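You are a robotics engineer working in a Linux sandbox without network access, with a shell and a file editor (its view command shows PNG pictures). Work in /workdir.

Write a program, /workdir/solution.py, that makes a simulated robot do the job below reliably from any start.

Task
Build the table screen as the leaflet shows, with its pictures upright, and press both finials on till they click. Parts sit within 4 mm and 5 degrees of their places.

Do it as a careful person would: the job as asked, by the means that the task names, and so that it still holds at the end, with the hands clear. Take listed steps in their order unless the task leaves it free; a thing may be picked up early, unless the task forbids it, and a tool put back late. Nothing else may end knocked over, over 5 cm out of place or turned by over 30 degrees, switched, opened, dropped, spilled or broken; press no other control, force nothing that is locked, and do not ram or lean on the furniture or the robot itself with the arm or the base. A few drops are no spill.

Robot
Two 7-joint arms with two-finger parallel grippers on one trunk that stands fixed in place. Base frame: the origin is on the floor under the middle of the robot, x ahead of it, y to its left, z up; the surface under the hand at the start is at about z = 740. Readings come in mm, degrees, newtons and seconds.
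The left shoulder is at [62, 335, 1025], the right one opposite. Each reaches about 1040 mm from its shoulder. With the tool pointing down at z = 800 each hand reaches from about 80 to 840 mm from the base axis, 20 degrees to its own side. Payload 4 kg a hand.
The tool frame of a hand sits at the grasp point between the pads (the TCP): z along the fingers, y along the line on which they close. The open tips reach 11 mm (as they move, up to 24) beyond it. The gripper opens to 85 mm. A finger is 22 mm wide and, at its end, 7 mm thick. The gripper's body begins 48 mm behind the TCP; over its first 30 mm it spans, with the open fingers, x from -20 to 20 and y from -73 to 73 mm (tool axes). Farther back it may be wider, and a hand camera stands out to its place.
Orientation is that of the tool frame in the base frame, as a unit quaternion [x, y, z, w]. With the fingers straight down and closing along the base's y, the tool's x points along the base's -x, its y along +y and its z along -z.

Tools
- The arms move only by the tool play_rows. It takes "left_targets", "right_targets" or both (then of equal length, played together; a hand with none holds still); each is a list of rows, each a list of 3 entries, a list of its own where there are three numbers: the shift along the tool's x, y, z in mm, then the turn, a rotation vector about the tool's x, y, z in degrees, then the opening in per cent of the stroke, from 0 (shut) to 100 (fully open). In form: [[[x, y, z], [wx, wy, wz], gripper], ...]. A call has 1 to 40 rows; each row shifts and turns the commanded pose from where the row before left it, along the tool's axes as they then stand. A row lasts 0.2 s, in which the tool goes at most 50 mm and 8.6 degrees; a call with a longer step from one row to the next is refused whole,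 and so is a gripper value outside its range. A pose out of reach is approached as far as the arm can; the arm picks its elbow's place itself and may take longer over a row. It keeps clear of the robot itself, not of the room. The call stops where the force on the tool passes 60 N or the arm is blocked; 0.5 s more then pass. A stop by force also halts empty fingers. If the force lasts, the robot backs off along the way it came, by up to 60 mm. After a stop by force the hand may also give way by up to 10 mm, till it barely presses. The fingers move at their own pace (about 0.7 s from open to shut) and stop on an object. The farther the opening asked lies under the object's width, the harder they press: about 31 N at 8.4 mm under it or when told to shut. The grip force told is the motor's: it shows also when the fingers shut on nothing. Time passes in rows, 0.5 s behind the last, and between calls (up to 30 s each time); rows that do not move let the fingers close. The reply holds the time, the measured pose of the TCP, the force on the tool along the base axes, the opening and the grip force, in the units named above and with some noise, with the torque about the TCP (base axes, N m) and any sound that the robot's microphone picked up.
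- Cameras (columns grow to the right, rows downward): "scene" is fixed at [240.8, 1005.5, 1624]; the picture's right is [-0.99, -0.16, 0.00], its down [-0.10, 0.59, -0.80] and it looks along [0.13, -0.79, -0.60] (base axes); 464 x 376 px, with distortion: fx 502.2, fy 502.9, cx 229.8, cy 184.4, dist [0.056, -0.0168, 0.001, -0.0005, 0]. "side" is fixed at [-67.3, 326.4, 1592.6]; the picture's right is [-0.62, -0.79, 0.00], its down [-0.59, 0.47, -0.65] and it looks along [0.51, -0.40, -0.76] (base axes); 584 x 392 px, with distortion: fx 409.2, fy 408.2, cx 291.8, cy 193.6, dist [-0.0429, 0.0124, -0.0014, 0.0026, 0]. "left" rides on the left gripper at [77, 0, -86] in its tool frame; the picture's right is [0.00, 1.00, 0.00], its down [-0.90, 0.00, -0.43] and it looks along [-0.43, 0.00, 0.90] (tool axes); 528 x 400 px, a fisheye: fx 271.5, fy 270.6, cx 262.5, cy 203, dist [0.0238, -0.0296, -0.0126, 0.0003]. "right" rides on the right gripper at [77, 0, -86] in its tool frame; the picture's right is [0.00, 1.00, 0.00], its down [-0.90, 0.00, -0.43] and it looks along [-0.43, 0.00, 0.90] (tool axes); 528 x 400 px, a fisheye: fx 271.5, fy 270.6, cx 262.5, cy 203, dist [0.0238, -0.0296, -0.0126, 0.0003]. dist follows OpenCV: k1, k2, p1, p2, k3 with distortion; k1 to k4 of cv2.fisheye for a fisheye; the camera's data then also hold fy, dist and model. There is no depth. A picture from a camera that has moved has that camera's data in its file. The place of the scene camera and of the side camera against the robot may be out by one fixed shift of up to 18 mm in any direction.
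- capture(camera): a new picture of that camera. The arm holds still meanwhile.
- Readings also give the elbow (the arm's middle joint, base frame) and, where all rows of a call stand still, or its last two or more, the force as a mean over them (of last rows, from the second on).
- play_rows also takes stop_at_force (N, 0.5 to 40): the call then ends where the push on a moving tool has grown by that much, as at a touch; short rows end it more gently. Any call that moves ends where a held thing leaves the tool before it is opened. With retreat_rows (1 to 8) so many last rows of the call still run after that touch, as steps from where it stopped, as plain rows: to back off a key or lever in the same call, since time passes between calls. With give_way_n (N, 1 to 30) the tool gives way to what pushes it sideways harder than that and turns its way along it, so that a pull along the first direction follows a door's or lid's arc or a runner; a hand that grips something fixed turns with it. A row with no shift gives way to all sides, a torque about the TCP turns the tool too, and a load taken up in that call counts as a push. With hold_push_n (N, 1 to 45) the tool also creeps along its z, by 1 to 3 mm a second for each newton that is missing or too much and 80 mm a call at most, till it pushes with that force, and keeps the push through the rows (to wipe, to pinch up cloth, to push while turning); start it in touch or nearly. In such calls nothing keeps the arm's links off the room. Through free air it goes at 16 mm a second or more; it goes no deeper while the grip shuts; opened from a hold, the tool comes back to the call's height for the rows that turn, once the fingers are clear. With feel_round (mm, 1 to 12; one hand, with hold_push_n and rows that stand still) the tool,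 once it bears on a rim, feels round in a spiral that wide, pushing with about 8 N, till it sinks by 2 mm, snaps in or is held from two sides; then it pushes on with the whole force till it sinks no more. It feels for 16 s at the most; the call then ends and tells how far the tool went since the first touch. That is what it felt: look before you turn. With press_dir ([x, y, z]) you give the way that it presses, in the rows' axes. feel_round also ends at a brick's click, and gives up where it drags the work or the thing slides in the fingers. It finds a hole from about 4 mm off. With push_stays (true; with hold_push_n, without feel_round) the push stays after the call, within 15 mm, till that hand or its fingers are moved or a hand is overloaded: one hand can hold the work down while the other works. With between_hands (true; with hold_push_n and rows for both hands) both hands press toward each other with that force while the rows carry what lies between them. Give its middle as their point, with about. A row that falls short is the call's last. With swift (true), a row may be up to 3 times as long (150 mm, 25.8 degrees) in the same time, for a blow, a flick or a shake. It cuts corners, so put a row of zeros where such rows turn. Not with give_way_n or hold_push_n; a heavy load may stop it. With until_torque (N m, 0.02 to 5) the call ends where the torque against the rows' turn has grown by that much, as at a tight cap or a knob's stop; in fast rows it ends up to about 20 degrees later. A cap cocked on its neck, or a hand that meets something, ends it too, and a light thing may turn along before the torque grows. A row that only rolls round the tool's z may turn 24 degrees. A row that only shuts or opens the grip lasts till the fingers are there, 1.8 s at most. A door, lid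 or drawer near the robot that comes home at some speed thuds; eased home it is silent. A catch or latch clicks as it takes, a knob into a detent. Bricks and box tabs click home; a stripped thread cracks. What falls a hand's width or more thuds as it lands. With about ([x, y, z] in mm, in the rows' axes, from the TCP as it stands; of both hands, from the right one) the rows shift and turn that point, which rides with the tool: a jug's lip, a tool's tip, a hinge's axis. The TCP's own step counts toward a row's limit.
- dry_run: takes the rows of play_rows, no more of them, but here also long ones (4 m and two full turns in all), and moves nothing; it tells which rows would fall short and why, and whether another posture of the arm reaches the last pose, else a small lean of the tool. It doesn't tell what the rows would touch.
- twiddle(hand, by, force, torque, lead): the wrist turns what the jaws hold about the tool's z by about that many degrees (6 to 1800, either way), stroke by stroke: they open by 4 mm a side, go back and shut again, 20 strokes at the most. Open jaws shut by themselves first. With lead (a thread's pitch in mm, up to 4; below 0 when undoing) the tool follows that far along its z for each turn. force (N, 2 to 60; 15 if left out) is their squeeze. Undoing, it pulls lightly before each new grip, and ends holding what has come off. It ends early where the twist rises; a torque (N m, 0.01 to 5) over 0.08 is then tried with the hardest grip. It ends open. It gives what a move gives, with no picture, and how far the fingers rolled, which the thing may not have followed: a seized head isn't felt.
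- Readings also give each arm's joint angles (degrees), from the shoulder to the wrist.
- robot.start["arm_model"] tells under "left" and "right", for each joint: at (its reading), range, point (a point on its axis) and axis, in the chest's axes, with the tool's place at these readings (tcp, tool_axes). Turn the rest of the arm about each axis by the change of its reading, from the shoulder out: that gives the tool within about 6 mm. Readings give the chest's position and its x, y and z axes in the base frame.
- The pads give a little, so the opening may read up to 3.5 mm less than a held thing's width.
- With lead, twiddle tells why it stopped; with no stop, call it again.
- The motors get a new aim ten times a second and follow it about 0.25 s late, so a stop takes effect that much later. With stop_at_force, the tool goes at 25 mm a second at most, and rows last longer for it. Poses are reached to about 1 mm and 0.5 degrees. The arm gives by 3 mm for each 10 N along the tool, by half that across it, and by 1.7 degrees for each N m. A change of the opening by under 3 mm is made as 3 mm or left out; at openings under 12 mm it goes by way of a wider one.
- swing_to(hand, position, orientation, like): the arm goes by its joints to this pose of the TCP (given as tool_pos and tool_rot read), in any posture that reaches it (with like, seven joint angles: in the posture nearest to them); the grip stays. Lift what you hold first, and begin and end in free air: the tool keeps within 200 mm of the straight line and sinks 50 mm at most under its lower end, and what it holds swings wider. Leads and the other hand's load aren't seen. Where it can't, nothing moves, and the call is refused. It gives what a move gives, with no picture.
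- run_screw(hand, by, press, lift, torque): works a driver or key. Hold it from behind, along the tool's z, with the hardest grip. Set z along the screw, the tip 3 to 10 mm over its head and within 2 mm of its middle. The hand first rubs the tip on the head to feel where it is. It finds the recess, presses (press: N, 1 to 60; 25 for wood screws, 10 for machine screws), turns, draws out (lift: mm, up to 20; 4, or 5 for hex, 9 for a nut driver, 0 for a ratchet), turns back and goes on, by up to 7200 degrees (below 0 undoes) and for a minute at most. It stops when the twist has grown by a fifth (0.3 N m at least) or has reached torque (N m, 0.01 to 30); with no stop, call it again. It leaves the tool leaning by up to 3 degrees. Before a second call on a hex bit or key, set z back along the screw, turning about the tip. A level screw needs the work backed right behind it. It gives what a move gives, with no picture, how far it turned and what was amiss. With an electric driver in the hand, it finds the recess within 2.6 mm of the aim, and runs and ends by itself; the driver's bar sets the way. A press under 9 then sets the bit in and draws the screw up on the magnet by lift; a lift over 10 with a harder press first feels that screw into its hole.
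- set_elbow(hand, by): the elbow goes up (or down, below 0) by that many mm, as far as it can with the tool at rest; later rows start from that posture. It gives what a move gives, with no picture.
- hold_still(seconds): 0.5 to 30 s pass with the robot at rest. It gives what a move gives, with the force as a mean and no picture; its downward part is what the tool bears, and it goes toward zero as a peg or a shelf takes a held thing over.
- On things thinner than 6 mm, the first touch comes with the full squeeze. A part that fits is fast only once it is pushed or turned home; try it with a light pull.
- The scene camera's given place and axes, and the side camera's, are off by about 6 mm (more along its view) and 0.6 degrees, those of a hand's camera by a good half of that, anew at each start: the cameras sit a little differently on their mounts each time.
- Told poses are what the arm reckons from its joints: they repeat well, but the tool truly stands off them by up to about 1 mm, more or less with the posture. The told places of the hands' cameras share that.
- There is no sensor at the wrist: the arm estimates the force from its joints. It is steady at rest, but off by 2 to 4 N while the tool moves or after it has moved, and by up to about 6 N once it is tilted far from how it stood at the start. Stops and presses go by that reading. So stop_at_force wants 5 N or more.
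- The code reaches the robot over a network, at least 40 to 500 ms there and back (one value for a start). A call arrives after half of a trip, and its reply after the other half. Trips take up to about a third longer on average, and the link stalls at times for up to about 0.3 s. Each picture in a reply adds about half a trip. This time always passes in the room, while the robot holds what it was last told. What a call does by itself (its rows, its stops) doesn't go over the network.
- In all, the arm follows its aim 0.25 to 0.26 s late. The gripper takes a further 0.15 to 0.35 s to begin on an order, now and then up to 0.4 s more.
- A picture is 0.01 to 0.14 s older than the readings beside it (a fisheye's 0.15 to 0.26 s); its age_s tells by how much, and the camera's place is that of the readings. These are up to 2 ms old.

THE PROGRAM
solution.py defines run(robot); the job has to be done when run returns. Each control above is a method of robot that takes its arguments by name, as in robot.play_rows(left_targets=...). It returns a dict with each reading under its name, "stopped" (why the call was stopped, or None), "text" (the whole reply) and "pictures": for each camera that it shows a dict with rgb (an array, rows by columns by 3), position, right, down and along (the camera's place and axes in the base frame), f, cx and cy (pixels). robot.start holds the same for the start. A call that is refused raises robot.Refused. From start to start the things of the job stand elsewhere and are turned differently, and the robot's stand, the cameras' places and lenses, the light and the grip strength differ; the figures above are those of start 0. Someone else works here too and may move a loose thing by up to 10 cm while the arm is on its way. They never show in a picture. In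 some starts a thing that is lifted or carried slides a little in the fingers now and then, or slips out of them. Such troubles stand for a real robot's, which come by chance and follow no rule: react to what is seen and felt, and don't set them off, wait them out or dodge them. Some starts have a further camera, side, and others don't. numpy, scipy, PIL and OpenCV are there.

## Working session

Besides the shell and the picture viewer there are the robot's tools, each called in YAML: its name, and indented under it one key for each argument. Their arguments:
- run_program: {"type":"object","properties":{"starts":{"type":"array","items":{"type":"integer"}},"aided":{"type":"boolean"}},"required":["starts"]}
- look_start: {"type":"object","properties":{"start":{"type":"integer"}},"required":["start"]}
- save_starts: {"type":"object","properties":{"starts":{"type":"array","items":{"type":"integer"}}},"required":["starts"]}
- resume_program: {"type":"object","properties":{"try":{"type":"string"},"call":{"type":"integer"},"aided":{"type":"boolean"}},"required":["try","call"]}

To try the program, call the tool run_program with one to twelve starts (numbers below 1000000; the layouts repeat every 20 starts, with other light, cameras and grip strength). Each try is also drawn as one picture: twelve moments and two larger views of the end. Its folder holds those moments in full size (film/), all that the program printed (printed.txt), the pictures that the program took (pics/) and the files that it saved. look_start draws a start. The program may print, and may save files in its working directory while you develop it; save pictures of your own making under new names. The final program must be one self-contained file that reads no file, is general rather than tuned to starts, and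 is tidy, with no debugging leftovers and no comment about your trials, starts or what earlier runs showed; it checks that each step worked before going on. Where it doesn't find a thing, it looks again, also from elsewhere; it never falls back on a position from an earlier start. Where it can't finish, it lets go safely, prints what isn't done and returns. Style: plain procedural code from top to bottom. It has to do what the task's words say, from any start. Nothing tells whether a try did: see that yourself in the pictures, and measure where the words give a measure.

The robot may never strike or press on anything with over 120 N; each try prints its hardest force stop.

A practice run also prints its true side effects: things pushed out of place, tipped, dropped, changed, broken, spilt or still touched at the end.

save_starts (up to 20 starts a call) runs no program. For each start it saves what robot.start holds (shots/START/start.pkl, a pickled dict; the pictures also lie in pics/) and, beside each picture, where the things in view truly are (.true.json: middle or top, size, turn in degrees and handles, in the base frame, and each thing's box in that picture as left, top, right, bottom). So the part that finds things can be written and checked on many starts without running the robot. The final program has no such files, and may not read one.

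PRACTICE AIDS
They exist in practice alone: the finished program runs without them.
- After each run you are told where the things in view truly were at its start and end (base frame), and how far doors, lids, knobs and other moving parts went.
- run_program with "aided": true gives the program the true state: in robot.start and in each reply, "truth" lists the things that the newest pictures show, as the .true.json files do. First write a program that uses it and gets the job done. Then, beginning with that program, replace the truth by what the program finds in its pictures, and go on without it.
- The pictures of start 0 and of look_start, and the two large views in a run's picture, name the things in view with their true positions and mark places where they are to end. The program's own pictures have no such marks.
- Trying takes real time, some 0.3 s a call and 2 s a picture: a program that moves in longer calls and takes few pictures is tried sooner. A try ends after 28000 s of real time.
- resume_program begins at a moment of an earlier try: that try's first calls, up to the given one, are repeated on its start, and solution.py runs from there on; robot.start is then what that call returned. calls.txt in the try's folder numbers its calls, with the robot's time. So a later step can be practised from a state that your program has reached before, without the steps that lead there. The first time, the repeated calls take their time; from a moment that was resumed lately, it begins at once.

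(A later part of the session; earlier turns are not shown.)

```bash
cd /workdir; export OMP_NUM_THREADS=1; cat tools/drop.py; time tools/mockall.sh | cut -c1-220
```

```text
# ---- practice only: lets parts fall on purpose
import random as _rnd
_DROP = {'brace': 0.2, 'post': 0.4, 'narrow panel': 0.6, 'middle rail': 0.5, 'plum panel': 0.6, 'top rail': 0.5, 'finial': 0.35}
_plan = {}
def _planned():
    n = len(seated())
    if n not in _plan:
        g = _rnd.Random(repr((_R.start['left_tool_pos'], _R.start['right_tool_pos'], float(np.asarray(_R.start['pictures']['left']['rgb']).sum()), n)))
        _plan[n] = g.choice(['lift', 'lift', 0, 0, 0.3, 0.5, 0.7, 1]) if g.random() < _DROP[SEATS[n][0]] else None
    return _plan[n]
def _let_fall(robot, hand):
    _say('DROP', arms[hand]['held']['kind'], _planned(), where(hand)[:3, 3].round()); print('DROP', arms[hand]['held']['kind'], _planned())
    _plan[len(seated())] = None
    robot.play_rows(**{hand + '_targets': [[[0, 0, 0], [0, 0, 0], (arms[hand]['width'] + 8) / 0.85]]})
    robot.hold_still(seconds=0.6)
    set_opening(robot, hand, 0)
_swing0, _pick0 = swing, pick_up
def swing(robot, hand, first, second, goal):
    if arms[hand]['held'] and len(seated()) < len(SEATS) and _planned() not in (None, 'lift'):
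        f = _planned(); j = first + f * (second - first)
        if f: _swing0(robot, hand, first, j, forward(hand, j)[0])
        _let_fall(robot, hand)
    _swing0(robot, hand, first, second, goal)
def pick_up(robot, item, choose):
    hand, grasp = _pick0(robot, item, choose)
    if _planned() == 'lift': go(robot, hand, shift(z=-18) @ aimed(hand), 5); _let_fall(robot, hand)
    return hand, grasp
0 ok cpu 24 sim 766 calls 296 swings 56 bra:r0/2 bra:r8/1 bra:r8/2 bra:r0/2 pos:r0/3 pos:r0/2 nar:l8/3 mid:l8/1 plu:l0/1 top:l0/2 fin:r75/4 LAY_DOWN fin:r90/3
1 ok cpu 24 sim 723 calls 268 swings 54 bra:r0/2 bra:r8/3 bra:r0/3 bra:r0/3 pos:r0/3 pos:r0/2 nar:l8/3 mid:l8/1 plu:l0/1 top:l8/1 fin:l90/3 fin:r90/3
3 ok cpu 16 sim 700 calls 273 swings 57 bra:r0/2 bra:r8/2 bra:r8/3 bra:r0/2 pos:r0/2 pos:r0/3 nar:l8/3 mid:l8/1 plu:l0/2 top:l0/2 fin:r90/4 fin:r75/3
2 ok cpu 19 sim 723 calls 277 swings 56 bra:r0/2 bra:r0/2 bra:r8/2 bra:r0/1 pos:r0/3 pos:r0/2 nar:l8/3 mid:l8/3 plu:l0/1 top:l0/1 fin:r90/4 fin:r90/3
5 ok cpu 22 sim 702 calls 275 swings 58 bra:r0/2 bra:r0/3 bra:r8/3 bra:r0/3 pos:r0/3 pos:r0/3 nar:l8/3 mid:l8/1 plu:l0/1 top:l0/1 fin:r90/4 fin:r90/4
4 ok cpu 32 sim 758 calls 302 swings 57 bra:r0/2 bra:r0/1 bra:r8/2 bra:r0/2 pos:r16/3 pos:r0/2 nar:l8/3 mid:l8/1 plu:l0/2 top:l0/3 fin:r75/4 LAY_DOWN fin:r90/4
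7 ok cpu 58 sim 780 calls 301 swings 61 bra:r0/2 bra:r8/3 bra:r0/2 bra:r0/4 pos:r0/4 pos:r0/2 nar:l8/3 mid:l0/1 plu:l0/1 top:l0/3 HAND_OVER LAY_DOWN fin:l75/2 fin:r90/4
8 ok cpu 24 sim 766 calls 287 swings 64 bra:r0/2 bra:r0/3 bra:r0/3 bra:r0/1 pos:r0/2 pos:r0/5 nar:l8/3 mid:l8/1 plu:l0/3 top:l0/1 fin:r90/4 fin:r90/4
9 ok cpu 22 sim 752 calls 281 swings 56 bra:r0/2 bra:r0/1 bra:r8/2 bra:r0/1 pos:r0/3 pos:r0/2 nar:l8/3 mid:l8/3 plu:l0/3 top:l0/2 fin:r90/3 fin:r90/3
10 ok cpu 22 sim 762 calls 291 swings 59 bra:r0/2 bra:r8/2 bra:r8/2 bra:r0/2 pos:r0/3 pos:r0/2 nar:l8/3 mid:l8/1 plu:l0/1 top:l0/3 fin:r75/4 fin:r90/4
11 ok cpu 24 sim 800 calls 303 swings 64 bra:r0/2 bra:r8/3 bra:r8/4 bra:r0/4 pos:r0/2 pos:r0/3 nar:l8/3 mid:l8/1 plu:l0/4 top:l0/1 fin:r90/3 LAY_DOWN fin:r90/4
12 ok cpu 31 sim 806 calls 312 swings 65 bra:r0/2 bra:r8/3 bra:r8/2 bra:r0/1 pos:r0/2 pos:r0/2 nar:l8/3 mid:l8/5 plu:l0/1 HAND_OVERTrue top:r0/3 fin:r75/3 LAY_DOWN fin:r90/4
     Trying again: no hand can bring the finial to its seat
     Trying again: no hand can bring the finial to its seat
     Trying again: no hand can bring the finial to its seat
     Trying again: no hand can bring the finial to its seat
     Trying again: no hand can bring the finial to its seat
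     Trying again: no hand can bring the finial to its seat
     Trying again: no hand can bring the finial to its seat
     Trying again: no hand can bring the finial to its seat
     Trying again: no hand can bring the finial to its seat
6 ok cpu 195 sim 3021 calls 1237 swings 233 bra:r0/2 bra:r8/2 bra:r8/3 bra:r0/1 pos:r0/2 pos:r0/3 nar:l8/3 mid:l8/1 plu:l0/2 top:l8/1 LAY_DOWN LAY_DOWN LAY_DOWN LAY_DOWN LAY_DOWN LAY_DOWN LAY_DOWN LAY_DOWN LAY_DOWN LAY_D
14 ok cpu 24 sim 740 calls 291 swings 56 bra:r0/2 bra:r0/3 bra:r8/2 bra:r0/1 pos:r0/2 pos:r8/4 nar:l8/3 mid:l8/1 plu:l0/2 top:l0/1 fin:r90/3 LAY_DOWN fin:r75/3
13 ok cpu 33 sim 825 calls 300 swings 65 bra:r0/2 bra:r8/3 bra:r0/2 bra:r0/3 pos:r0/3 pos:r0/2 nar:l8/4 mid:l8/2 plu:l0/2 top:l0/2 fin:r75/3 LAY_DOWN fin:r90/4
16 ok cpu 22 sim 743 calls 282 swings 60 bra:r0/3 bra:r8/1 bra:r8/2 bra:r0/1 pos:r0/4 pos:r0/3 nar:l8/3 mid:l8/1 plu:l0/1 top:l0/2 fin:r90/4 fin:r90/4
15 ok cpu 31 sim 844 calls 303 swings 65 bra:r0/2 bra:r8/3 bra:r0/2 bra:r0/3 pos:r0/2 pos:r0/2 nar:l8/3 mid:l0/3 plu:l0/3 top:l8/5 fin:l90/3 LAY_DOWN fin:r90/4
17 ok cpu 31 sim 783 calls 297 swings 59 bra:r0/2 bra:r8/1 bra:r8/3 bra:r0/1 pos:r0/2 pos:r0/2 nar:l8/3 mid:l8/3 plu:l0/1 HAND_OVERTrue top:r0/2 fin:r90/4 fin:r90/4
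18 ok cpu 29 sim 794 calls 298 swings 67 bra:r0/2 bra:r8/3 bra:r8/2 bra:r0/3 pos:r0/2 pos:r0/3 nar:l8/3 mid:l8/3 plu:l0/4 top:l0/1 fin:r90/4 LAY_DOWN fin:r90/4
19 ok cpu 24 sim 736 calls 283 swings 61 bra:r0/3 bra:r0/1 bra:r8/4 bra:r0/1 pos:r0/3 pos:r0/4 nar:l8/3 mid:l8/1 plu:l0/1 top:l0/1 fin:r90/2 fin:l90/3
real	6m8.581s
user	11m43.298s
sys	0m1.286s
```

```bash
cd /workdir; export OMP_NUM_THREADS=1; cat > /tmp/e8.py <<'EOF'
exec(open('/workdir/tools/ed.py').read())
cut(E,'def places_to_lay(hand):','def lay_down','''def places_to_lay(hand):
    """Poses, the nearest first, in which the hand rests its part on a level spot with room around.
    The hand keeps its slant if it points down well enough, so that the part lies as it lay before."""
    arm, others, now = arms[hand], things_about(arms[hand]["held"]), where(hand)
    attitude = shift(*-now[:3, 3]) @ now if now[2, 2] < -0.7 else tool_at(0, 0, 0, heading(-now[:3, 0]))
    part = carry(attitude @ arm["grip"], arm["held"]["shape"]["points"][::4])
    fingers = carry(attitude, np.vstack([hand_shape(round(arm["width"] + more))["corners"] for more in (0, 12)]))
    height = max(0.3 - part[:, 2].min(), 1 - fingers[:, 2].min())
    spots = grid(np.arange(400, 660, 40), np.arange(-480, 500, 40), TABLE).reshape(-1, 3)
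    for spot, yaw in product(spots[np.argsort(np.linalg.norm(spots - now[:3, 3], axis=1))], (0, 90, 180, -90)):
        place, eye = shift(*spot) @ turn(z=yaw), spot + 1e5 * UP
        ground = carry(place, part * [1, 1, 0])[:, None] + grid((-30, 0, 30), (-30, 0, 30), 0).reshape(-1, 3)
        levels = eye[2] - TABLE - cast(eye, unit(ground.reshape(-1, 3) - eye), others)[0]
        pose = place @ shift(z=levels.max() + height) @ attitude
        if (np.ptp(levels) < 1 and levels.max() < BOARD + 1
                and clearance(hand_at(pose, arm["width"] + 12), others) > 0.5
                and open_above(shift(z=15) @ pose, arm["width"] + 12, others)
                and reachable(hand, way_in(pose)[::-4], others)):
            yield pose


''')
EOF
python3 /tmp/e8.py; time tools/mockall.sh 6 7 | cut -c1-320; timeout 400 python3 tools/fall.py brace 30 | cut -c1-200
```

```text
6 ok cpu 34 sim 794 calls 309 swings 58 bra:r0/2 bra:r8/2 bra:r8/3 bra:r0/1 pos:r0/2 pos:r0/3 nar:l8/3 mid:l8/1 plu:l0/2 top:l8/1 LAY_DOWN fin:r90/3 LAY_DOWN fin:r75/3
7 ok cpu 56 sim 780 calls 301 swings 61 bra:r0/2 bra:r8/3 bra:r0/2 bra:r0/4 pos:r0/4 pos:r0/2 nar:l8/3 mid:l0/1 plu:l0/1 top:l0/3 HAND_OVER LAY_DOWN fin:l75/2 fin:r90/4
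0 L17 n2 rest3 [368. -78. 778.] [(31, 'post board'), (34, 'finial')] ok 1s r10/0
1 L9 n2 rest4 [ 388. -214.  780.] [(0, 'post board'), (60, 'base')] ok 1s r10/2
2 L16 n1 rest0 [435.  14. 745.] [(4, 'base'), (23, 'brace')] ok 1s l45/3 r10/0 HAND_OVERTrue
3 L16 n0 rest1 [439. -39. 745.] [(33, 'base'), (60, 'finial')] ok 1s r45/3 l10/0 HAND_OVERTrue
4 L14 n3 rest5 [ 462. -273.  782.] [(0, 'post board'), (60, 'base')] ok 1s r10/2
5 L13 n3 rest0 [449. -57. 745.] [(15, 'base'), (25, 'brace')] ok 2s r45/3 l10/0 HAND_OVERTrue
6 L8 n2 rest3 [409.  58. 778.] [(15, 'base'), (54, 'brace')] ok 5s l10/0
7 L18 n2 rest4 [430. -50. 771.] [(18, 'base'), (48, 'brace')] ok 2s l10/4
8 L14 n1 rest1 [564. -62. 745.] [(25, 'base'), (34, 'brace')] ok 3s r45/3 l10/0 HAND_OVERTrue
9 L8 n3 rest5 [428.  26. 773.] [(29, 'base'), (50, 'brace')] ok 1s l10/1
10 L15 n3 rest1 [377.   8. 745.] [(7, 'base'), (23, 'brace')] ok 2s l45/4 r10/0 HAND_OVERTrue
11 L2 n0 rest4 [347. -46. 771.] [(45, 'base'), (60, 'finial')] ok 1s r10/3
12 L12 n1 rest5 [ 540. -163.  773.] [(21, 'post board'), (55, 'base')] ok 1s r10/0
13 L17 n3 rest4 [ 476. -263.  780.] [(0, 'post board'), (9, 'post')] ok 9s r11R/-10 LAY_DOWN r10/2
14 L3 n3 rest3 [ 280. -110.  778.] [(22, 'base'), (30, 'brace')] ok 1s r10/0
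15 L18 n2 rest4 [ 452. -176.  780.] [(0, 'post board'), (60, 'base')] ok 1s r10/0
16 L10 n2 rest4 [ 454. -276.  780.] [(0, 'post board'), (4, 'post')] ok 3s r10/8 l10/2 HAND_OVERTrue
17 L14 n3 rest0 [ 439. -281.  754.] [(0, 'post board'), (38, 'finial')] ok 2s r45/3 l10/0 HAND_OVERTrue
18 L17 n1 rest1 [379. -48. 745.] [(18, 'base'), (49, 'post board')] ok 5s r45/3 l10/0 HAND_OVERTrue
19 L11 n1 rest2 [ 439. -133.  762.] [(1, 'post board'), (39, 'finial')] ok 3s r10/6 l10/0 HAND_OVERTrue
20 L17 n1 rest1 [ 329. -109.  745.] [(5, 'post board'), (23, 'finial')] ok 4s r45/3 l10/0 HAND_OVERTrue
21 L6 n3 rest2 [476. -62. 762.] [(23, 'base'), (33, 'brace')] ok 3s r10/6 l10/0 HAND_OVERTrue
22 L15 n1 rest3 [435. -32. 778.] [(8, 'base'), (60, 'brace')] ok 1s r10/0
23 L0 n2 rest2 [ 318. -246.  772.] [(0, 'post board'), (20, 'finial')] ok 2s r10/7 l10/0 HAND_OVERTrue
24 L7 n1 rest4 [ 421. -225.  780.] [(0, 'post board'), (55, 'base')] ok 1s r10/0
25 L10 n0 rest5 [ 318. -215.  773.] [(13, 'post board'), (39, 'base')] ok 1s r10/0
26 L17 n1 rest3 [ 499. -130.  787.] [(0, 'post board'), (22, 'post')] ok 7s r31R/-13 LAY_DOWN r10/0
27 L0 n2 rest1 [ 368. -231.  754.] [(0, 'post board'), (11, 'finial')] ok 19s r75R/-14 LAY_DOWN r45/3 l10/0 HAND_OVERTrue
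28 L13 n3 rest1 [418.  35. 745.] [(7, 'base'), (35, 'brace')] ok 2s l45/3 r10/0 HAND_OVERTrue
29 L18 n0 rest3 [473. -75. 778.] [(32, 'base'), (47, 'post board')] ok 1s r10/0
real	0m56.145s
user	1m29.990s
sys	0m0.092s
```

```bash
cd /workdir; sed -i "s/'brace': 0.2,/'brace': 0.3,/; s/'plum panel': 0.6/'plum panel': 0.45/" tools/drop.py; tools/build.sh tools/drop.py
```

```text
2126 solution.py
```

run_program:
  starts: [140,141,142,143,144,145,146,147,148,149,150,151]
  aided: true

```text
start 140: the program ran to its end; ended at 2180 s after 994 calls; force stops 0; side effects: none; picture: runs/027_start140/film.png
truly, at the start (base frame, mm): screen base middle [389.0, -7.0, 756.0], turned -127.0 degrees; carved brace middle [415.0, -182.0, 789.0], turned -90.0 degrees; carved brace middle [414.0, -244.0, 789.0], turned -90.0 degrees; carved brace middle [414.0, -306.0, 789.0], turned -90.0 degrees; carved brace middle [414.0, -368.0, 789.0], turned -90.0 degrees; grooved post middle [503.0, -225.0, 851.0], turned 180.0 degrees; grooved post middle [502.0, -325.0, 851.0], turned 180.0 degrees; narrow panel middle [466.0, 300.0, 769.0], turned -91.0 degrees; middle rail middle [406.0, 301.0, 756.0], turned -91.0 degrees; plum blossom panel middle [536.0, 298.0, 801.0], turned -91.0 degrees; top rail middle [336.0, 278.0, 767.0], turned 69.0 degrees; brass finial middle [340.0, -290.0, 758.0], turned 74.0 degrees; brass finial middle [539.0, -268.0, 758.0], turned -62.0 degrees; screen leaflet middle [776.0, -10.0, 873.0], turned -71.0 degrees; post board middle [433.0, -275.0, 755.0], turned -90.0 degrees; panel board middle [441.0, 300.0, 751.0], turned -91.0 degrees
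truly, at the end (base frame, mm): screen base middle [388.0, -6.0, 756.0], turned -127.0 degrees; carved brace middle [409.0, 78.0, 798.0], turned 53.0 degrees; carved brace middle [366.0, -90.0, 798.0], turned -127.0 degrees; carved brace middle [313.0, -50.0, 798.0], turned 53.0 degrees; carved brace middle [462.0, 38.0, 798.0], turned -127.0 degrees; grooved post middle [340.0, -70.0, 854.0], turned 53.0 degrees; grooved post middle [436.0, 58.0, 854.0], turned -126.0 degrees; narrow panel middle [388.0, -6.0, 793.0], turned -127.0 degrees; middle rail middle [388.0, -7.0, 820.0], turned -127.0 degrees; plum blossom panel middle [388.0, -7.0, 879.0], turned 53.0 degrees; top rail middle [388.0, -7.0, 951.0], turned 53.0 degrees; brass finial middle [438.0, 60.0, 960.0], turned -134.0 degrees; brass finial middle [338.0, -73.0, 960.0], turned -89.0 degrees; panel board middle [443.0, 300.0, 751.0], turned -91.0 degrees; post board middle [433.0, -275.0, 755.0], turned -90.0 degrees
DROP brace 0.3
Trying again: the brace slipped out of the right hand
DROP brace 0
Trying again: the brace slipped out of the right hand
DROP brace lift
Trying again: the brace slipped out of the right hand
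DROP post 0
Trying again: the post slipped out of the right hand
DROP post 0.3
Trying again: the post slipped out of the right hand
Trying again: the plum panel slipped out of the left hand
DROP finial lift
Trying again: the finial slipped out of the right hand
Trying again: the finial slipped out of the right hand
DROP finial 0
Trying again: the finial slipped out of the right hand
The screen is built.
real 2526 cpu 320 sim 2179.7

start 141: the program ran to its end; ended at 2673 s after 1798 calls; force stops 0; side effects: none; picture: runs/027_start141/film.png
truly, at the start (base frame, mm): screen base middle [329.0, 21.0, 756.0], turned -33.0 degrees; carved brace middle [406.0, -197.0, 789.0], turned -94.0 degrees; carved brace middle [402.0, -259.0, 789.0], turned -94.0 degrees; carved brace middle [398.0, -320.0, 789.0], turned -94.0 degrees; carved brace middle [393.0, -382.0, 789.0], turned -94.0 degrees; grooved post middle [492.0, -246.0, 851.0], turned 176.0 degrees; grooved post middle [485.0, -346.0, 851.0], turned 176.0 degrees; narrow panel middle [457.0, 366.0, 769.0], turned -96.0 degrees; middle rail middle [397.0, 373.0, 756.0], turned -96.0 degrees; plum blossom panel middle [526.0, 359.0, 801.0], turned -96.0 degrees; top rail middle [320.0, 291.0, 767.0], turned -85.0 degrees; brass finial middle [350.0, -190.0, 758.0], turned -109.0 degrees; brass finial middle [569.0, -290.0, 749.0], turned -156.0 degrees; post board middle [418.0, -291.0, 755.0], turned -94.0 degrees; screen leaflet middle [775.0, 25.0, 873.0], turned -95.0 degrees; panel board middle [432.0, 369.0, 751.0], turned -96.0 degrees
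truly, at the end (base frame, mm): screen base middle [329.0, 21.0, 756.0], turned -34.0 degrees; carved brace middle [414.0, 4.0, 797.0], turned -34.0 degrees; carved brace middle [377.0, -51.0, 797.0], turned 146.0 degrees; carved brace middle [281.0, 93.0, 798.0], turned -34.0 degrees; carved brace middle [244.0, 38.0, 798.0], turned 146.0 degrees; grooved post middle [399.0, -25.0, 855.0], turned 146.0 degrees; grooved post middle [261.0, 67.0, 855.0], turned -34.0 degrees; narrow panel middle [329.0, 22.0, 793.0], turned -34.0 degrees; middle rail middle [320.0, 1.0, 819.0], turned -45.0 degrees; plum blossom panel middle [331.0, 21.0, 874.0], turned -34.0 degrees; top rail middle [375.0, 138.0, 758.0], turned 147.0 degrees; brass finial middle [350.0, -194.0, 758.0], turned -93.0 degrees; brass finial middle [569.0, -290.0, 749.0], turned -156.0 degrees; panel board middle [432.0, 369.0, 751.0], turned -96.0 degrees; post board middle [418.0, -291.0, 755.0], turned -94.0 degrees
DROP middle rail 0.3
Trying again: the middle rail slipped out of the left hand
DROP plum panel 0.7
Trying again: the plum panel slipped out of the left hand
Trying again: the top rail does not find its way in
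Trying again: the top rail does not find its way in
Trying again: the top rail does not find its way in
Trying again: the top rail does not find its way in
Trying again: the top rail does not find its way in
Trying again: the top rail does not find its way in
Trying again: the top rail does not find its way in
Trying again: the top rail does not find its way in
Trying again: the top rail does not find its way in
Trying again: the top rail does not find its way in
Not done: top rail, finial, finial
real 3677 cpu 359 sim 2672.8

start 142: the program ran to its end; ended at 2571 s after 1037 calls; force stops 0; side effects: none; picture: runs/027_start142/film.png
truly, at the start (base frame, mm): screen base middle [336.0, 67.0, 756.0], turned -164.0 degrees; carved brace middle [428.0, -233.0, 789.0], turned -100.0 degrees; carved brace middle [418.0, -294.0, 789.0], turned -100.0 degrees; carved brace middle [407.0, -355.0, 789.0], turned -100.0 degrees; carved brace middle [396.0, -416.0, 789.0], turned -100.0 degrees; grooved post middle [508.0, -290.0, 851.0], turned 170.0 degrees; grooved post middle [491.0, -389.0, 851.0], turned 170.0 degrees; narrow panel middle [457.0, 332.0, 769.0], turned -89.0 degrees; middle rail middle [397.0, 369.0, 756.0], turned 70.0 degrees; plum blossom panel middle [527.0, 333.0, 801.0], turned -89.0 degrees; top rail middle [332.0, 330.0, 767.0], turned -89.0 degrees; brass finial middle [482.0, -441.0, 758.0], turned 104.0 degrees; brass finial middle [481.0, -244.0, 758.0], turned 160.0 degrees; post board middle [431.0, -327.0, 755.0], turned -100.0 degrees; screen leaflet middle [750.0, -67.0, 873.0], turned -110.0 degrees; panel board middle [432.0, 332.0, 751.0], turned -89.0 degrees
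truly, at the end (base frame, mm): screen base middle [336.0, 67.0, 756.0], turned -164.0 degrees; carved brace middle [268.0, 13.0, 798.0], turned -164.0 degrees; carved brace middle [250.0, 76.0, 798.0], turned 16.0 degrees; carved brace middle [422.0, 58.0, 798.0], turned -164.0 degrees; carved brace middle [404.0, 121.0, 798.0], turned 16.0 degrees; grooved post middle [259.0, 45.0, 854.0], turned 16.0 degrees; grooved post middle [413.0, 89.0, 854.0], turned -164.0 degrees; narrow panel middle [336.0, 66.0, 793.0], turned -164.0 degrees; middle rail middle [336.0, 67.0, 820.0], turned -164.0 degrees; plum blossom panel middle [337.0, 67.0, 879.0], turned -164.0 degrees; top rail middle [337.0, 67.0, 951.0], turned -164.0 degrees; brass finial middle [256.0, 44.0, 960.0], turned -36.0 degrees; brass finial middle [949.0, -168.0, 749.0], turned 157.0 degrees; post board middle [430.0, -327.0, 755.0], turned -100.0 degrees; panel board middle [431.0, 332.0, 751.0], turned -89.0 degrees
DROP brace lift
Trying again: the brace slipped out of the right hand
DROP post 0.5
Trying again: the post slipped out of the right hand
DROP narrow panel 0
Trying again: the narrow panel slipped out of the left hand
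DROP middle rail 0.3
Trying again: the middle rail slipped out of the left hand
Trying again: the finial slipped out of the right hand
DROP finial 0.5
Trying again: the finial slipped out of the right hand
Trying again: there is no way to take the finial
Trying again: the right hand has no clear way
Trying again: the finial could not be made out
Trying again: there is no way to take the finial
Trying again: there is no way to take the finial
Trying again: there is no way to take the finial
Trying again: there is no way to take the finial
Trying again: there is no way to take the finial
Trying again: there is no way to take the finial
Not done: finial
real 2918 cpu 458 sim 2571.2

start 143: the program ran to its end; ended at 1928 s after 814 calls; force stops 0; side effects: sc crest was dropped, not set down; sc post1 was dropped, not set down; sc apron was dropped, not set down; picture: runs/027_start143/film.png
truly, at the start (base frame, mm): screen base middle [377.0, 5.0, 756.0], turned 61.0 degrees; carved brace middle [465.0, -253.0, 789.0], turned -90.0 degrees; carved brace middle [465.0, -315.0, 789.0], turned -90.0 degrees; carved brace middle [465.0, -377.0, 789.0], turned -90.0 degrees; carved brace middle [465.0, -439.0, 789.0], turned -90.0 degrees; grooved post middle [554.0, -296.0, 851.0], turned 180.0 degrees; grooved post middle [554.0, -396.0, 851.0], turned 180.0 degrees; narrow panel middle [519.0, 370.0, 769.0], turned -88.0 degrees; middle rail middle [484.0, 292.0, 756.0], turned 90.0 degrees; plum blossom panel middle [589.0, 373.0, 801.0], turned -88.0 degrees; top rail middle [361.0, 299.0, 765.0], turned 67.0 degrees; brass finial middle [593.0, -442.0, 758.0], turned 13.0 degrees; brass finial middle [503.0, -408.0, 758.0], turned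 -40.0 degrees; post board middle [484.0, -346.0, 755.0], turned -90.0 degrees; panel board middle [494.0, 369.0, 751.0], turned -88.0 degrees; screen leaflet middle [803.0, -77.0, 873.0], turned -98.0 degrees
truly, at the end (base frame, mm): screen base middle [377.0, 5.0, 756.0], turned 61.0 degrees; carved brace middle [386.0, 91.0, 798.0], turned 61.0 degrees; carved brace middle [444.0, 59.0, 798.0], turned -119.0 degrees; carved brace middle [309.0, -49.0, 798.0], turned 61.0 degrees; carved brace middle [367.0, -81.0, 798.0], turned -119.0 degrees; grooved post middle [415.0, 75.0, 854.0], turned -118.0 degrees; grooved post middle [338.0, -65.0, 854.0], turned 61.0 degrees; narrow panel middle [377.0, 5.0, 793.0], turned -119.0 degrees; middle rail middle [377.0, 5.0, 820.0], turned -118.0 degrees; plum blossom panel middle [376.0, 5.0, 879.0], turned -119.0 degrees; top rail middle [376.0, 5.0, 951.0], turned -119.0 degrees; brass finial middle [417.0, 78.0, 960.0], turned -81.0 degrees; brass finial middle [337.0, -68.0, 960.0], turned -36.0 degrees; panel board middle [496.0, 369.0, 751.0], turned -88.0 degrees; post board middle [484.0, -346.0, 755.0], turned -90.0 degrees
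DROP post 0.7
Trying again: the post slipped out of the right hand
DROP narrow panel 0
Trying again: the narrow panel slipped out of the left hand
Trying again: the narrow panel slipped out of the left hand
DROP middle rail lift
Trying again: the middle rail slipped out of the left hand
DROP plum panel lift
Trying again: the plum panel slipped out of the left hand
DROP top rail 0.7
Trying again: the top rail slipped out of the left hand
The screen is built.
real 2230 cpu 253 sim 1927.9

start 144: the program ran to its end; ended at 2621 s after 1085 calls; force stops 0; side effects: sc post0 was dropped, not set down; sc apron was dropped, not set down; sc picture was dropped, not set down; picture: runs/027_start144/film.png
truly, at the start (base frame, mm): screen base middle [479.0, 102.0, 756.0], turned -102.0 degrees; carved brace middle [468.0, -188.0, 789.0], turned -88.0 degrees; carved brace middle [470.0, -250.0, 789.0], turned -88.0 degrees; carved brace middle [473.0, -312.0, 789.0], turned -88.0 degrees; carved brace middle [475.0, -374.0, 789.0], turned -88.0 degrees; grooved post middle [558.0, -228.0, 851.0], turned -178.0 degrees; grooved post middle [562.0, -328.0, 851.0], turned -178.0 degrees; narrow panel middle [506.0, 415.0, 769.0], turned -88.0 degrees; middle rail middle [456.0, 330.0, 756.0], turned -84.0 degrees; plum blossom panel middle [575.0, 417.0, 801.0], turned -88.0 degrees; top rail middle [381.0, 411.0, 767.0], turned -88.0 degrees; brass finial middle [619.0, -214.0, 751.0], turned -37.0 degrees; brass finial middle [385.0, -249.0, 758.0], turned -8.0 degrees; post board middle [490.0, -280.0, 755.0], turned -88.0 degrees; screen leaflet middle [796.0, 44.0, 873.0], turned -103.0 degrees; panel board middle [481.0, 414.0, 751.0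], turned -88.0 degrees
truly, at the end (base frame, mm): screen base middle [479.0, 103.0, 756.0], turned -101.0 degrees; carved brace middle [495.0, 18.0, 798.0], turned -101.0 degrees; carved brace middle [527.0, 174.0, 798.0], turned -101.0 degrees; carved brace middle [430.0, 31.0, 798.0], turned 79.0 degrees; carved brace middle [462.0, 187.0, 798.0], turned 79.0 degrees; grooved post middle [463.0, 24.0, 854.0], turned 79.0 degrees; grooved post middle [495.0, 181.0, 854.0], turned -101.0 degrees; narrow panel middle [478.0, 102.0, 793.0], turned 78.0 degrees; middle rail middle [479.0, 103.0, 820.0], turned 79.0 degrees; plum blossom panel middle [600.0, 266.0, 749.0], turned -148.0 degrees; top rail middle [380.0, 411.0, 767.0], turned -88.0 degrees; brass finial middle [619.0, -214.0, 751.0], turned -36.0 degrees; brass finial middle [385.0, -252.0, 758.0], turned -104.0 degrees; panel board middle [480.0, 414.0, 751.0], turned -88.0 degrees; post board middle [490.0, -280.0, 755.0], turned -88.0 degrees
DROP brace lift
Trying again: the left arm's swing ended early: stopped (right hand): the held thing left the tool; the commanded pose is now the measured one
Trying again: the brace slipped out of the right hand
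DROP brace 0.5
Trying again: the brace slipped out of the right hand
DROP brace 0.3
Trying again: the brace slipped out of the right hand
Trying again: the right arm's swing ended early: stopped (right hand): the arm was blocked (forearm on something outside); the commanded pose is now the measured one
DROP post 0.7
Trying again: the post slipped out of the right hand
DROP narrow panel 0
Trying again: the narrow panel slipped out of the left hand
DROP middle rail 0.3
Trying again: the middle rail slipped out of the left hand
DROP plum panel 0.3
Trying again: the plum panel slipped out of the left hand
Trying again: there is no way to take the plum panel
Trying again: there is no way to take the plum panel
Trying again: there is no way to take the plum panel
Trying again: there is no way to take the plum panel
Trying again: there is no way to take the plum panel
Trying again: there is no way to take the plum panel
Trying again: there is no way to take the plum panel
Trying again: there is no way to take the plum panel
Trying again: there is no way to take the plum panel
Not done: plum panel, top rail, finial, finial
real 2855 cpu 426 sim 2621.1

start 145: the program ran to its end; ended at 1732 s after 785 calls; force stops 0; side effects: none; picture: runs/027_start145/film.png
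truly, at the start (base frame, mm): screen base middle [498.0, 10.0, 756.0], turned 15.0 degrees; carved brace middle [486.0, -240.0, 789.0], turned -97.0 degrees; carved brace middle [478.0, -302.0, 789.0], turned -97.0 degrees; carved brace middle [470.0, -363.0, 789.0], turned -97.0 degrees; carved brace middle [463.0, -425.0, 789.0], turned -97.0 degrees; grooved post middle [568.0, -294.0, 851.0], turned 173.0 degrees; grooved post middle [556.0, -393.0, 851.0], turned 173.0 degrees; narrow panel middle [509.0, 379.0, 769.0], turned -86.0 degrees; middle rail middle [450.0, 422.0, 756.0], turned 71.0 degrees; plum blossom panel middle [579.0, 384.0, 801.0], turned -86.0 degrees; top rail middle [385.0, 242.0, 765.0], turned 12.0 degrees; brass finial middle [648.0, -315.0, 749.0], turned -168.0 degrees; brass finial middle [515.0, -379.0, 758.0], turned 146.0 degrees; post board middle [492.0, -335.0, 755.0], turned -97.0 degrees; screen leaflet middle [799.0, -32.0, 873.0], turned -74.0 degrees; panel board middle [484.0, 377.0, 751.0], turned -86.0 degrees
truly, at the end (base frame, mm): screen base middle [499.0, 9.0, 756.0], turned 14.0 degrees; carved brace middle [429.0, -43.0, 798.0], turned -165.0 degrees; carved brace middle [413.0, 21.0, 798.0], turned 15.0 degrees; carved brace middle [584.0, -3.0, 798.0], turned -165.0 degrees; carved brace middle [568.0, 61.0, 798.0], turned 15.0 degrees; grooved post middle [421.0, -11.0, 854.0], turned 15.0 degrees; grooved post middle [576.0, 29.0, 854.0], turned -166.0 degrees; narrow panel middle [499.0, 9.0, 793.0], turned -166.0 degrees; middle rail middle [499.0, 9.0, 820.0], turned -166.0 degrees; plum blossom panel middle [498.0, 9.0, 879.0], turned -166.0 degrees; top rail middle [499.0, 9.0, 951.0], turned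 15.0 degrees; brass finial middle [579.0, 30.0, 960.0], turned 128.0 degrees; brass finial middle [418.0, -12.0, 960.0], turned 173.0 degrees; panel board middle [484.0, 377.0, 751.0], turned -86.0 degrees; post board middle [492.0, -335.0, 755.0], turned -97.0 degrees
DROP brace lift
Trying again: the brace slipped out of the right hand
DROP brace 0
Trying again: the brace slipped out of the right hand
DROP narrow panel 0.3
Trying again: the narrow panel slipped out of the left hand
DROP finial lift
Trying again: the finial slipped out of the right hand
DROP finial 0
Trying again: the finial slipped out of the right hand
The screen is built.
real 2072 cpu 229 sim 1732.0

start 146: the program ran to its end; ended at 1824 s after 812 calls; force stops 0; side effects: none; picture: runs/027_start146/film.png
truly, at the start (base frame, mm): screen base middle [404.0, 25.0, 756.0], turned 56.0 degrees; carved brace middle [427.0, -177.0, 789.0], turned -90.0 degrees; carved brace middle [427.0, -239.0, 789.0], turned -90.0 degrees; carved brace middle [427.0, -301.0, 789.0], turned -90.0 degrees; carved brace middle [427.0, -363.0, 789.0], turned -90.0 degrees; grooved post middle [515.0, -220.0, 851.0], turned -180.0 degrees; grooved post middle [515.0, -320.0, 851.0], turned -180.0 degrees; narrow panel middle [454.0, 327.0, 769.0], turned -83.0 degrees; middle rail middle [391.0, 336.0, 756.0], turned -98.0 degrees; plum blossom panel middle [524.0, 335.0, 801.0], turned -83.0 degrees; top rail middle [310.0, 422.0, 767.0], turned -112.0 degrees; brass finial middle [311.0, -292.0, 749.0], turned 76.0 degrees; brass finial middle [389.0, -326.0, 758.0], turned 121.0 degrees; post board middle [445.0, -270.0, 755.0], turned -90.0 degrees; panel board middle [430.0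, 324.0, 751.0], turned -83.0 degrees; screen leaflet middle [766.0, 27.0, 873.0], turned -104.0 degrees
truly, at the end (base frame, mm): screen base middle [404.0, 25.0, 756.0], turned 56.0 degrees; carved brace middle [387.0, -60.0, 798.0], turned -124.0 degrees; carved brace middle [332.0, -23.0, 798.0], turned 56.0 degrees; carved brace middle [475.0, 73.0, 797.0], turned -124.0 degrees; carved brace middle [420.0, 110.0, 798.0], turned 57.0 degrees; grooved post middle [448.0, 91.0, 855.0], turned -123.0 degrees; grooved post middle [360.0, -42.0, 855.0], turned 56.0 degrees; narrow panel middle [403.0, 25.0, 793.0], turned -124.0 degrees; middle rail middle [404.0, 25.0, 820.0], turned -123.0 degrees; plum blossom panel middle [404.0, 25.0, 879.0], turned 57.0 degrees; top rail middle [403.0, 25.0, 951.0], turned -123.0 degrees; brass finial middle [358.0, -44.0, 960.0], turned -154.0 degrees; brass finial middle [450.0, 94.0, 960.0], turned 95.0 degrees; panel board middle [430.0, 324.0, 751.0], turned -83.0 degrees; post board middle [445.0, -270.0, 755.0], turned -90.0 degrees
DROP brace 0.5
Trying again: the brace slipped out of the right hand
DROP post 0
Trying again: the post slipped out of the right hand
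Trying again: the finial slipped out of the right hand
DROP finial lift
Trying again: the finial slipped out of the right hand
Trying again: the finial slipped out of the right hand
The screen is built.
real 2121 cpu 229 sim 1824.3

start 147: the program ran to its end; ended at 2057 s after 925 calls; force stops 0; side effects: none; picture: runs/027_start147/film.png
truly, at the start (base frame, mm): screen base middle [438.0, -20.0, 756.0], turned -63.0 degrees; carved brace middle [477.0, -227.0, 789.0], turned -90.0 degrees; carved brace middle [477.0, -289.0, 789.0], turned -90.0 degrees; carved brace middle [477.0, -351.0, 789.0], turned -90.0 degrees; carved brace middle [477.0, -413.0, 789.0], turned -90.0 degrees; grooved post middle [565.0, -270.0, 851.0], turned -180.0 degrees; grooved post middle [565.0, -370.0, 851.0], turned -180.0 degrees; narrow panel middle [515.0, 345.0, 769.0], turned -100.0 degrees; middle rail middle [456.0, 356.0, 756.0], turned -100.0 degrees; plum blossom panel middle [584.0, 333.0, 801.0], turned -100.0 degrees; top rail middle [411.0, 319.0, 767.0], turned -104.0 degrees; brass finial middle [376.0, -362.0, 758.0], turned -86.0 degrees; brass finial middle [559.0, -211.0, 758.0], turned -28.0 degrees; post board middle [495.0, -320.0, 755.0], turned -90.0 degrees; panel board middle [491.0, 350.0, 751.0], turned -100.0 degrees; screen leaflet middle [794.0, -97.0, 873.0], turned -72.0 degrees
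truly, at the end (base frame, mm): screen base middle [438.0, -20.0, 756.0], turned -63.0 degrees; carved brace middle [372.0, 36.0, 798.0], turned 117.0 degrees; carved brace middle [503.0, -76.0, 798.0], turned -63.0 degrees; carved brace middle [444.0, -106.0, 798.0], turned 117.0 degrees; carved brace middle [431.0, 66.0, 798.0], turned -63.0 degrees; grooved post middle [474.0, -91.0, 855.0], turned 117.0 degrees; grooved post middle [402.0, 51.0, 855.0], turned -63.0 degrees; narrow panel middle [438.0, -19.0, 793.0], turned -63.0 degrees; middle rail middle [438.0, -20.0, 820.0], turned -63.0 degrees; plum blossom panel middle [438.0, -20.0, 879.0], turned 117.0 degrees; top rail middle [438.0, -20.0, 951.0], turned 117.0 degrees; brass finial middle [475.0, -94.0, 960.0], turned -102.0 degrees; brass finial middle [400.0, 54.0, 960.0], turned 95.0 degrees; panel board middle [491.0, 350.0, 751.0], turned -100.0 degrees; post board middle [495.0, -320.0, 755.0], turned -90.0 degrees
DROP brace 0.5
Trying again: the brace slipped out of the right hand
DROP brace 0.7
Trying again: the brace slipped out of the right hand
DROP brace 0.5
Trying again: the brace slipped out of the left hand
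DROP narrow panel 0.7
Trying again: the narrow panel slipped out of the left hand
DROP middle rail lift
Trying again: the middle rail slipped out of the left hand
The screen is built.
real 2493 cpu 365 sim 2056.6

start 148: the program ran to its end; ended at 2321 s after 956 calls; force stops 0; side effects: none; picture: runs/027_start148/film.png
truly, at the start (base frame, mm): screen base middle [389.0, 112.0, 756.0], turned 16.0 degrees; carved brace middle [478.0, -99.0, 789.0], turned -106.0 degrees; carved brace middle [461.0, -159.0, 789.0], turned -106.0 degrees; carved brace middle [443.0, -218.0, 789.0], turned -106.0 degrees; carved brace middle [426.0, -278.0, 789.0], turned -106.0 degrees; grooved post middle [551.0, -165.0, 851.0], turned 164.0 degrees; grooved post middle [523.0, -261.0, 851.0], turned 164.0 degrees; narrow panel middle [520.0, 414.0, 769.0], turned -109.0 degrees; middle rail middle [460.0, 326.0, 756.0], turned 71.0 degrees; plum blossom panel middle [586.0, 391.0, 801.0], turned -109.0 degrees; top rail middle [423.0, 523.0, 767.0], turned -98.0 degrees; brass finial middle [371.0, -149.0, 758.0], turned 161.0 degrees; brass finial middle [397.0, -68.0, 758.0], turned -31.0 degrees; post board middle [470.0, -194.0, 755.0], turned -106.0 degrees; panel board middle [497.0, 423.0, 751.0], turned -109.0 degrees
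truly, at the end (base frame, mm): screen base middle [388.0, 112.0, 756.0], turned 17.0 degrees; carved brace middle [322.0, 57.0, 798.0], turned -163.0 degrees; carved brace middle [302.0, 121.0, 798.0], turned 17.0 degrees; carved brace middle [474.0, 104.0, 798.0], turned -163.0 degrees; carved brace middle [455.0, 168.0, 798.0], turned 17.0 degrees; grooved post middle [465.0, 136.0, 854.0], turned -163.0 degrees; grooved post middle [312.0, 89.0, 854.0], turned 16.0 degrees; narrow panel middle [389.0, 112.0, 793.0], turned -163.0 degrees; middle rail middle [389.0, 113.0, 820.0], turned -163.0 degrees; plum blossom panel middle [389.0, 113.0, 879.0], turned -163.0 degrees; top rail middle [389.0, 112.0, 951.0], turned 17.0 degrees; brass finial middle [468.0, 137.0, 960.0], turned -126.0 degrees; brass finial middle [308.0, 88.0, 960.0], turned 146.0 degrees; panel board middle [497.0, 423.0, 751.0], turned -109.0 degrees; post board middle [470.0, -194.0, 755.0], turned -106.0 degrees
DROP brace 0
Trying again: the brace slipped out of the right hand
DROP brace lift
Trying again: the brace slipped out of the right hand
Trying again: the right arm's swing ended early: stopped (right hand): the held thing left the tool; the commanded pose is now the measured one
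DROP brace lift
Trying again: the brace slipped out of the right hand
DROP post 0.5
Trying again: the post slipped out of the right hand
DROP post 0.5
Trying again: the post slipped out of the left hand
DROP narrow panel 0
Trying again: the narrow panel slipped out of the left hand
DROP plum panel lift
Trying again: the plum panel slipped out of the left hand
DROP top rail 0
Trying again: the top rail slipped out of the left hand
DROP finial 0
Trying again: the finial slipped out of the right hand
The screen is built.
real 2553 cpu 272 sim 2320.5

start 149: the program ran to its end; ended at 2274 s after 1138 calls; force stops 0; side effects: none; picture: runs/027_start149/film.png
truly, at the start (base frame, mm): screen base middle [503.0, 25.0, 756.0], turned -83.0 degrees; carved brace middle [449.0, -180.0, 789.0], turned -99.0 degrees; carved brace middle [439.0, -241.0, 789.0], turned -99.0 degrees; carved brace middle [428.0, -302.0, 789.0], turned -99.0 degrees; carved brace middle [418.0, -363.0, 789.0], turned -99.0 degrees; grooved post middle [529.0, -237.0, 851.0], turned 171.0 degrees; grooved post middle [513.0, -335.0, 851.0], turned 171.0 degrees; narrow panel middle [507.0, 388.0, 769.0], turned -106.0 degrees; middle rail middle [449.0, 405.0, 756.0], turned -106.0 degrees; plum blossom panel middle [574.0, 369.0, 801.0], turned -106.0 degrees; top rail middle [387.0, 424.0, 767.0], turned -106.0 degrees; brass finial middle [603.0, -344.0, 749.0], turned 153.0 degrees; brass finial middle [368.0, -427.0, 749.0], turned 79.0 degrees; post board middle [452.0, -274.0, 755.0], turned -99.0 degrees; screen leaflet middle [771.0, 96.0, 873.0], turned -86.0 degrees
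truly, at the end (base frame, mm): screen base middle [503.0, 25.0, 756.0], turned -83.0 degrees; carved brace middle [545.0, -51.0, 798.0], turned -83.0 degrees; carved brace middle [480.0, -58.0, 798.0], turned 97.0 degrees; carved brace middle [526.0, 108.0, 798.0], turned -83.0 degrees; carved brace middle [472.0, 104.0, 807.0], turned 97.0 degrees; grooved post middle [529.0, -236.0, 851.0], turned 171.0 degrees; grooved post middle [512.0, -335.0, 851.0], turned 171.0 degrees; narrow panel middle [507.0, 388.0, 769.0], turned -106.0 degrees; middle rail middle [449.0, 405.0, 756.0], turned -106.0 degrees; plum blossom panel middle [574.0, 369.0, 801.0], turned -106.0 degrees; top rail middle [387.0, 424.0, 767.0], turned -106.0 degrees; brass finial middle [603.0, -344.0, 749.0], turned 153.0 degrees; brass finial middle [368.0, -427.0, 749.0], turned 79.0 degrees; panel board middle [483.0, 395.0, 751.0], turned -106.0 degrees; post board middle [452.0, -274.0, 755.0], turned -99.0 degrees
DROP brace lift
Trying again: the brace slipped out of the right hand
DROP brace 0
Trying again: the brace slipped out of the right hand
DROP brace 1
Trying again: the brace slipped out of the right hand
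Trying again: the brace could not be made out
Trying again: the brace could not be made out
Trying again: the brace could not be made out
Trying again: the brace could not be made out
Trying again: the brace could not be made out
Trying again: the brace could not be made out
Trying again: the brace could not be made out
Trying again: the brace could not be made out
Trying again: the brace could not be made out
Not done: brace, post, post, narrow panel, middle rail, plum panel, top rail, finial, finial
real 2321 cpu 241 sim 2273.6

start 150: the program ran to its end; ended at 1686 s after 863 calls; force stops 0; side effects: none; picture: runs/027_start150/film.png
truly, at the start (base frame, mm): screen base middle [442.0, -91.0, 756.0], turned -101.0 degrees; carved brace middle [399.0, -255.0, 789.0], turned -85.0 degrees; carved brace middle [404.0, -317.0, 789.0], turned -85.0 degrees; carved brace middle [409.0, -379.0, 789.0], turned -85.0 degrees; carved brace middle [414.0, -441.0, 789.0], turned -85.0 degrees; grooved post middle [491.0, -291.0, 851.0], turned -175.0 degrees; grooved post middle [499.0, -391.0, 851.0], turned -175.0 degrees; narrow panel middle [454.0, 305.0, 769.0], turned -70.0 degrees; middle rail middle [370.0, 361.0, 756.0], turned 138.0 degrees; plum blossom panel middle [520.0, 329.0, 801.0], turned -70.0 degrees; top rail middle [337.0, 261.0, 767.0], turned -70.0 degrees; brass finial middle [454.0, -408.0, 758.0], turned -15.0 degrees; brass finial middle [503.0, -445.0, 758.0], turned -149.0 degrees; post board middle [425.0, -346.0, 755.0], turned -85.0 degrees; screen leaflet middle [723.0, -56.0, 873.0], turned -84.0 degrees; panel board middle [431.0, 296.0, 751.0], turned -70.0 degrees
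truly, at the end (base frame, mm): screen base middle [443.0, -91.0, 756.0], turned -101.0 degrees; carved brace middle [460.0, -176.0, 798.0], turned -101.0 degrees; carved brace middle [395.0, -164.0, 798.0], turned 79.0 degrees; carved brace middle [490.0, -19.0, 798.0], turned -101.0 degrees; carved brace middle [425.0, -6.0, 798.0], turned 79.0 degrees; grooved post middle [428.0, -170.0, 855.0], turned 79.0 degrees; grooved post middle [458.0, -13.0, 855.0], turned -101.0 degrees; narrow panel middle [443.0, -92.0, 793.0], turned 79.0 degrees; middle rail middle [442.0, -91.0, 820.0], turned -101.0 degrees; plum blossom panel middle [443.0, -91.0, 879.0], turned 79.0 degrees; top rail middle [443.0, -92.0, 951.0], turned 79.0 degrees; brass finial middle [427.0, -173.0, 960.0], turned 12.0 degrees; brass finial middle [458.0, -10.0, 960.0], turned -152.0 degrees; post board middle [425.0, -346.0, 755.0], turned -85.0 degrees; panel board middle [431.0, 296.0, 751.0], turned -70.0 degrees
DROP brace 0
Trying again: the brace slipped out of the right hand
DROP post lift
Trying again: the right hand did not arrive: stopped in row 6 (right hand): the force on the tool changed by as much as was asked; the commanded pose now lies on the row's line, as far along as the tool got
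Trying again: the right hand did not arrive: stopped in row 6 (right hand): the force on the tool changed by as much as was asked; the commanded pose now lies on the row's line, as far along as the tool got
Trying again: the right hand did not arrive: stopped in row 5 (right hand): the force on the tool changed by as much as was asked; the commanded pose now lies on the row's line, as far along as the tool got
Trying again: the right hand did not arrive: stopped in row 5 (right hand): the force on the tool changed by as much as was asked; the commanded pose now lies on the row's line, as far along as the tool got
Trying again: the post has slid in the fingers
Trying again: the post has slid in the fingers
DROP narrow panel 0
Trying again: the narrow panel slipped out of the left hand
DROP finial 1
Trying again: the finial slipped out of the right hand
The screen is built.
real 2245 cpu 242 sim 1685.6

start 151: the program ran to its end; ended at 2510 s after 984 calls; force stops 0; side effects: none; picture: runs/027_start151/film.png
truly, at the start (base frame, mm): screen base middle [464.0, 44.0, 756.0], turned 15.0 degrees; carved brace middle [458.0, -187.0, 789.0], turned -84.0 degrees; carved brace middle [464.0, -249.0, 789.0], turned -84.0 degrees; carved brace middle [470.0, -310.0, 789.0], turned -84.0 degrees; carved brace middle [477.0, -372.0, 789.0], turned -84.0 degrees; grooved post middle [550.0, -221.0, 851.0], turned -174.0 degrees; grooved post middle [560.0, -320.0, 851.0], turned -174.0 degrees; narrow panel middle [515.0, 333.0, 769.0], turned -101.0 degrees; middle rail middle [456.0, 344.0, 756.0], turned -101.0 degrees; plum blossom panel middle [584.0, 320.0, 801.0], turned -101.0 degrees; top rail middle [389.0, 390.0, 767.0], turned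 -101.0 degrees; brass finial middle [495.0, -94.0, 749.0], turned -68.0 degrees; brass finial middle [600.0, -336.0, 758.0], turned 81.0 degrees; post board middle [486.0, -278.0, 755.0], turned -84.0 degrees; panel board middle [491.0, 338.0, 751.0], turned -101.0 degrees; screen leaflet middle [810.0, -45.0, 873.0], turned -107.0 degrees
truly, at the end (base frame, mm): screen base middle [463.0, 46.0, 756.0], turned 16.0 degrees; carved brace middle [395.0, -8.0, 798.0], turned -164.0 degrees; carved brace middle [377.0, 56.0, 798.0], turned 16.0 degrees; carved brace middle [549.0, 35.0, 798.0], turned -164.0 degrees; carved brace middle [531.0, 99.0, 798.0], turned 16.0 degrees; grooved post middle [386.0, 24.0, 854.0], turned 16.0 degrees; grooved post middle [540.0, 67.0, 854.0], turned -164.0 degrees; narrow panel middle [463.0, 46.0, 793.0], turned 16.0 degrees; middle rail middle [463.0, 46.0, 820.0], turned -164.0 degrees; plum blossom panel middle [463.0, 46.0, 879.0], turned -164.0 degrees; top rail middle [463.0, 46.0, 951.0], turned -164.0 degrees; brass finial middle [543.0, 68.0, 960.0], turned -67.0 degrees; brass finial middle [383.0, 23.0, 960.0], turned -98.0 degrees; panel board middle [491.0, 338.0, 751.0], turned -101.0 degrees; post board middle [485.0, -278.0, 755.0], turned -84.0 degrees
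DROP brace 1
Trying again: the brace slipped out of the right hand
Trying again: the brace could not be made out
Trying again: the brace could not be made out
Trying again: the brace could not be made out
DROP brace lift
Trying again: the brace has slid in the fingers
DROP finial lift
Trying again: the finial slipped out of the right hand
The screen is built.
real 2552 cpu 244 sim 2509.4
```

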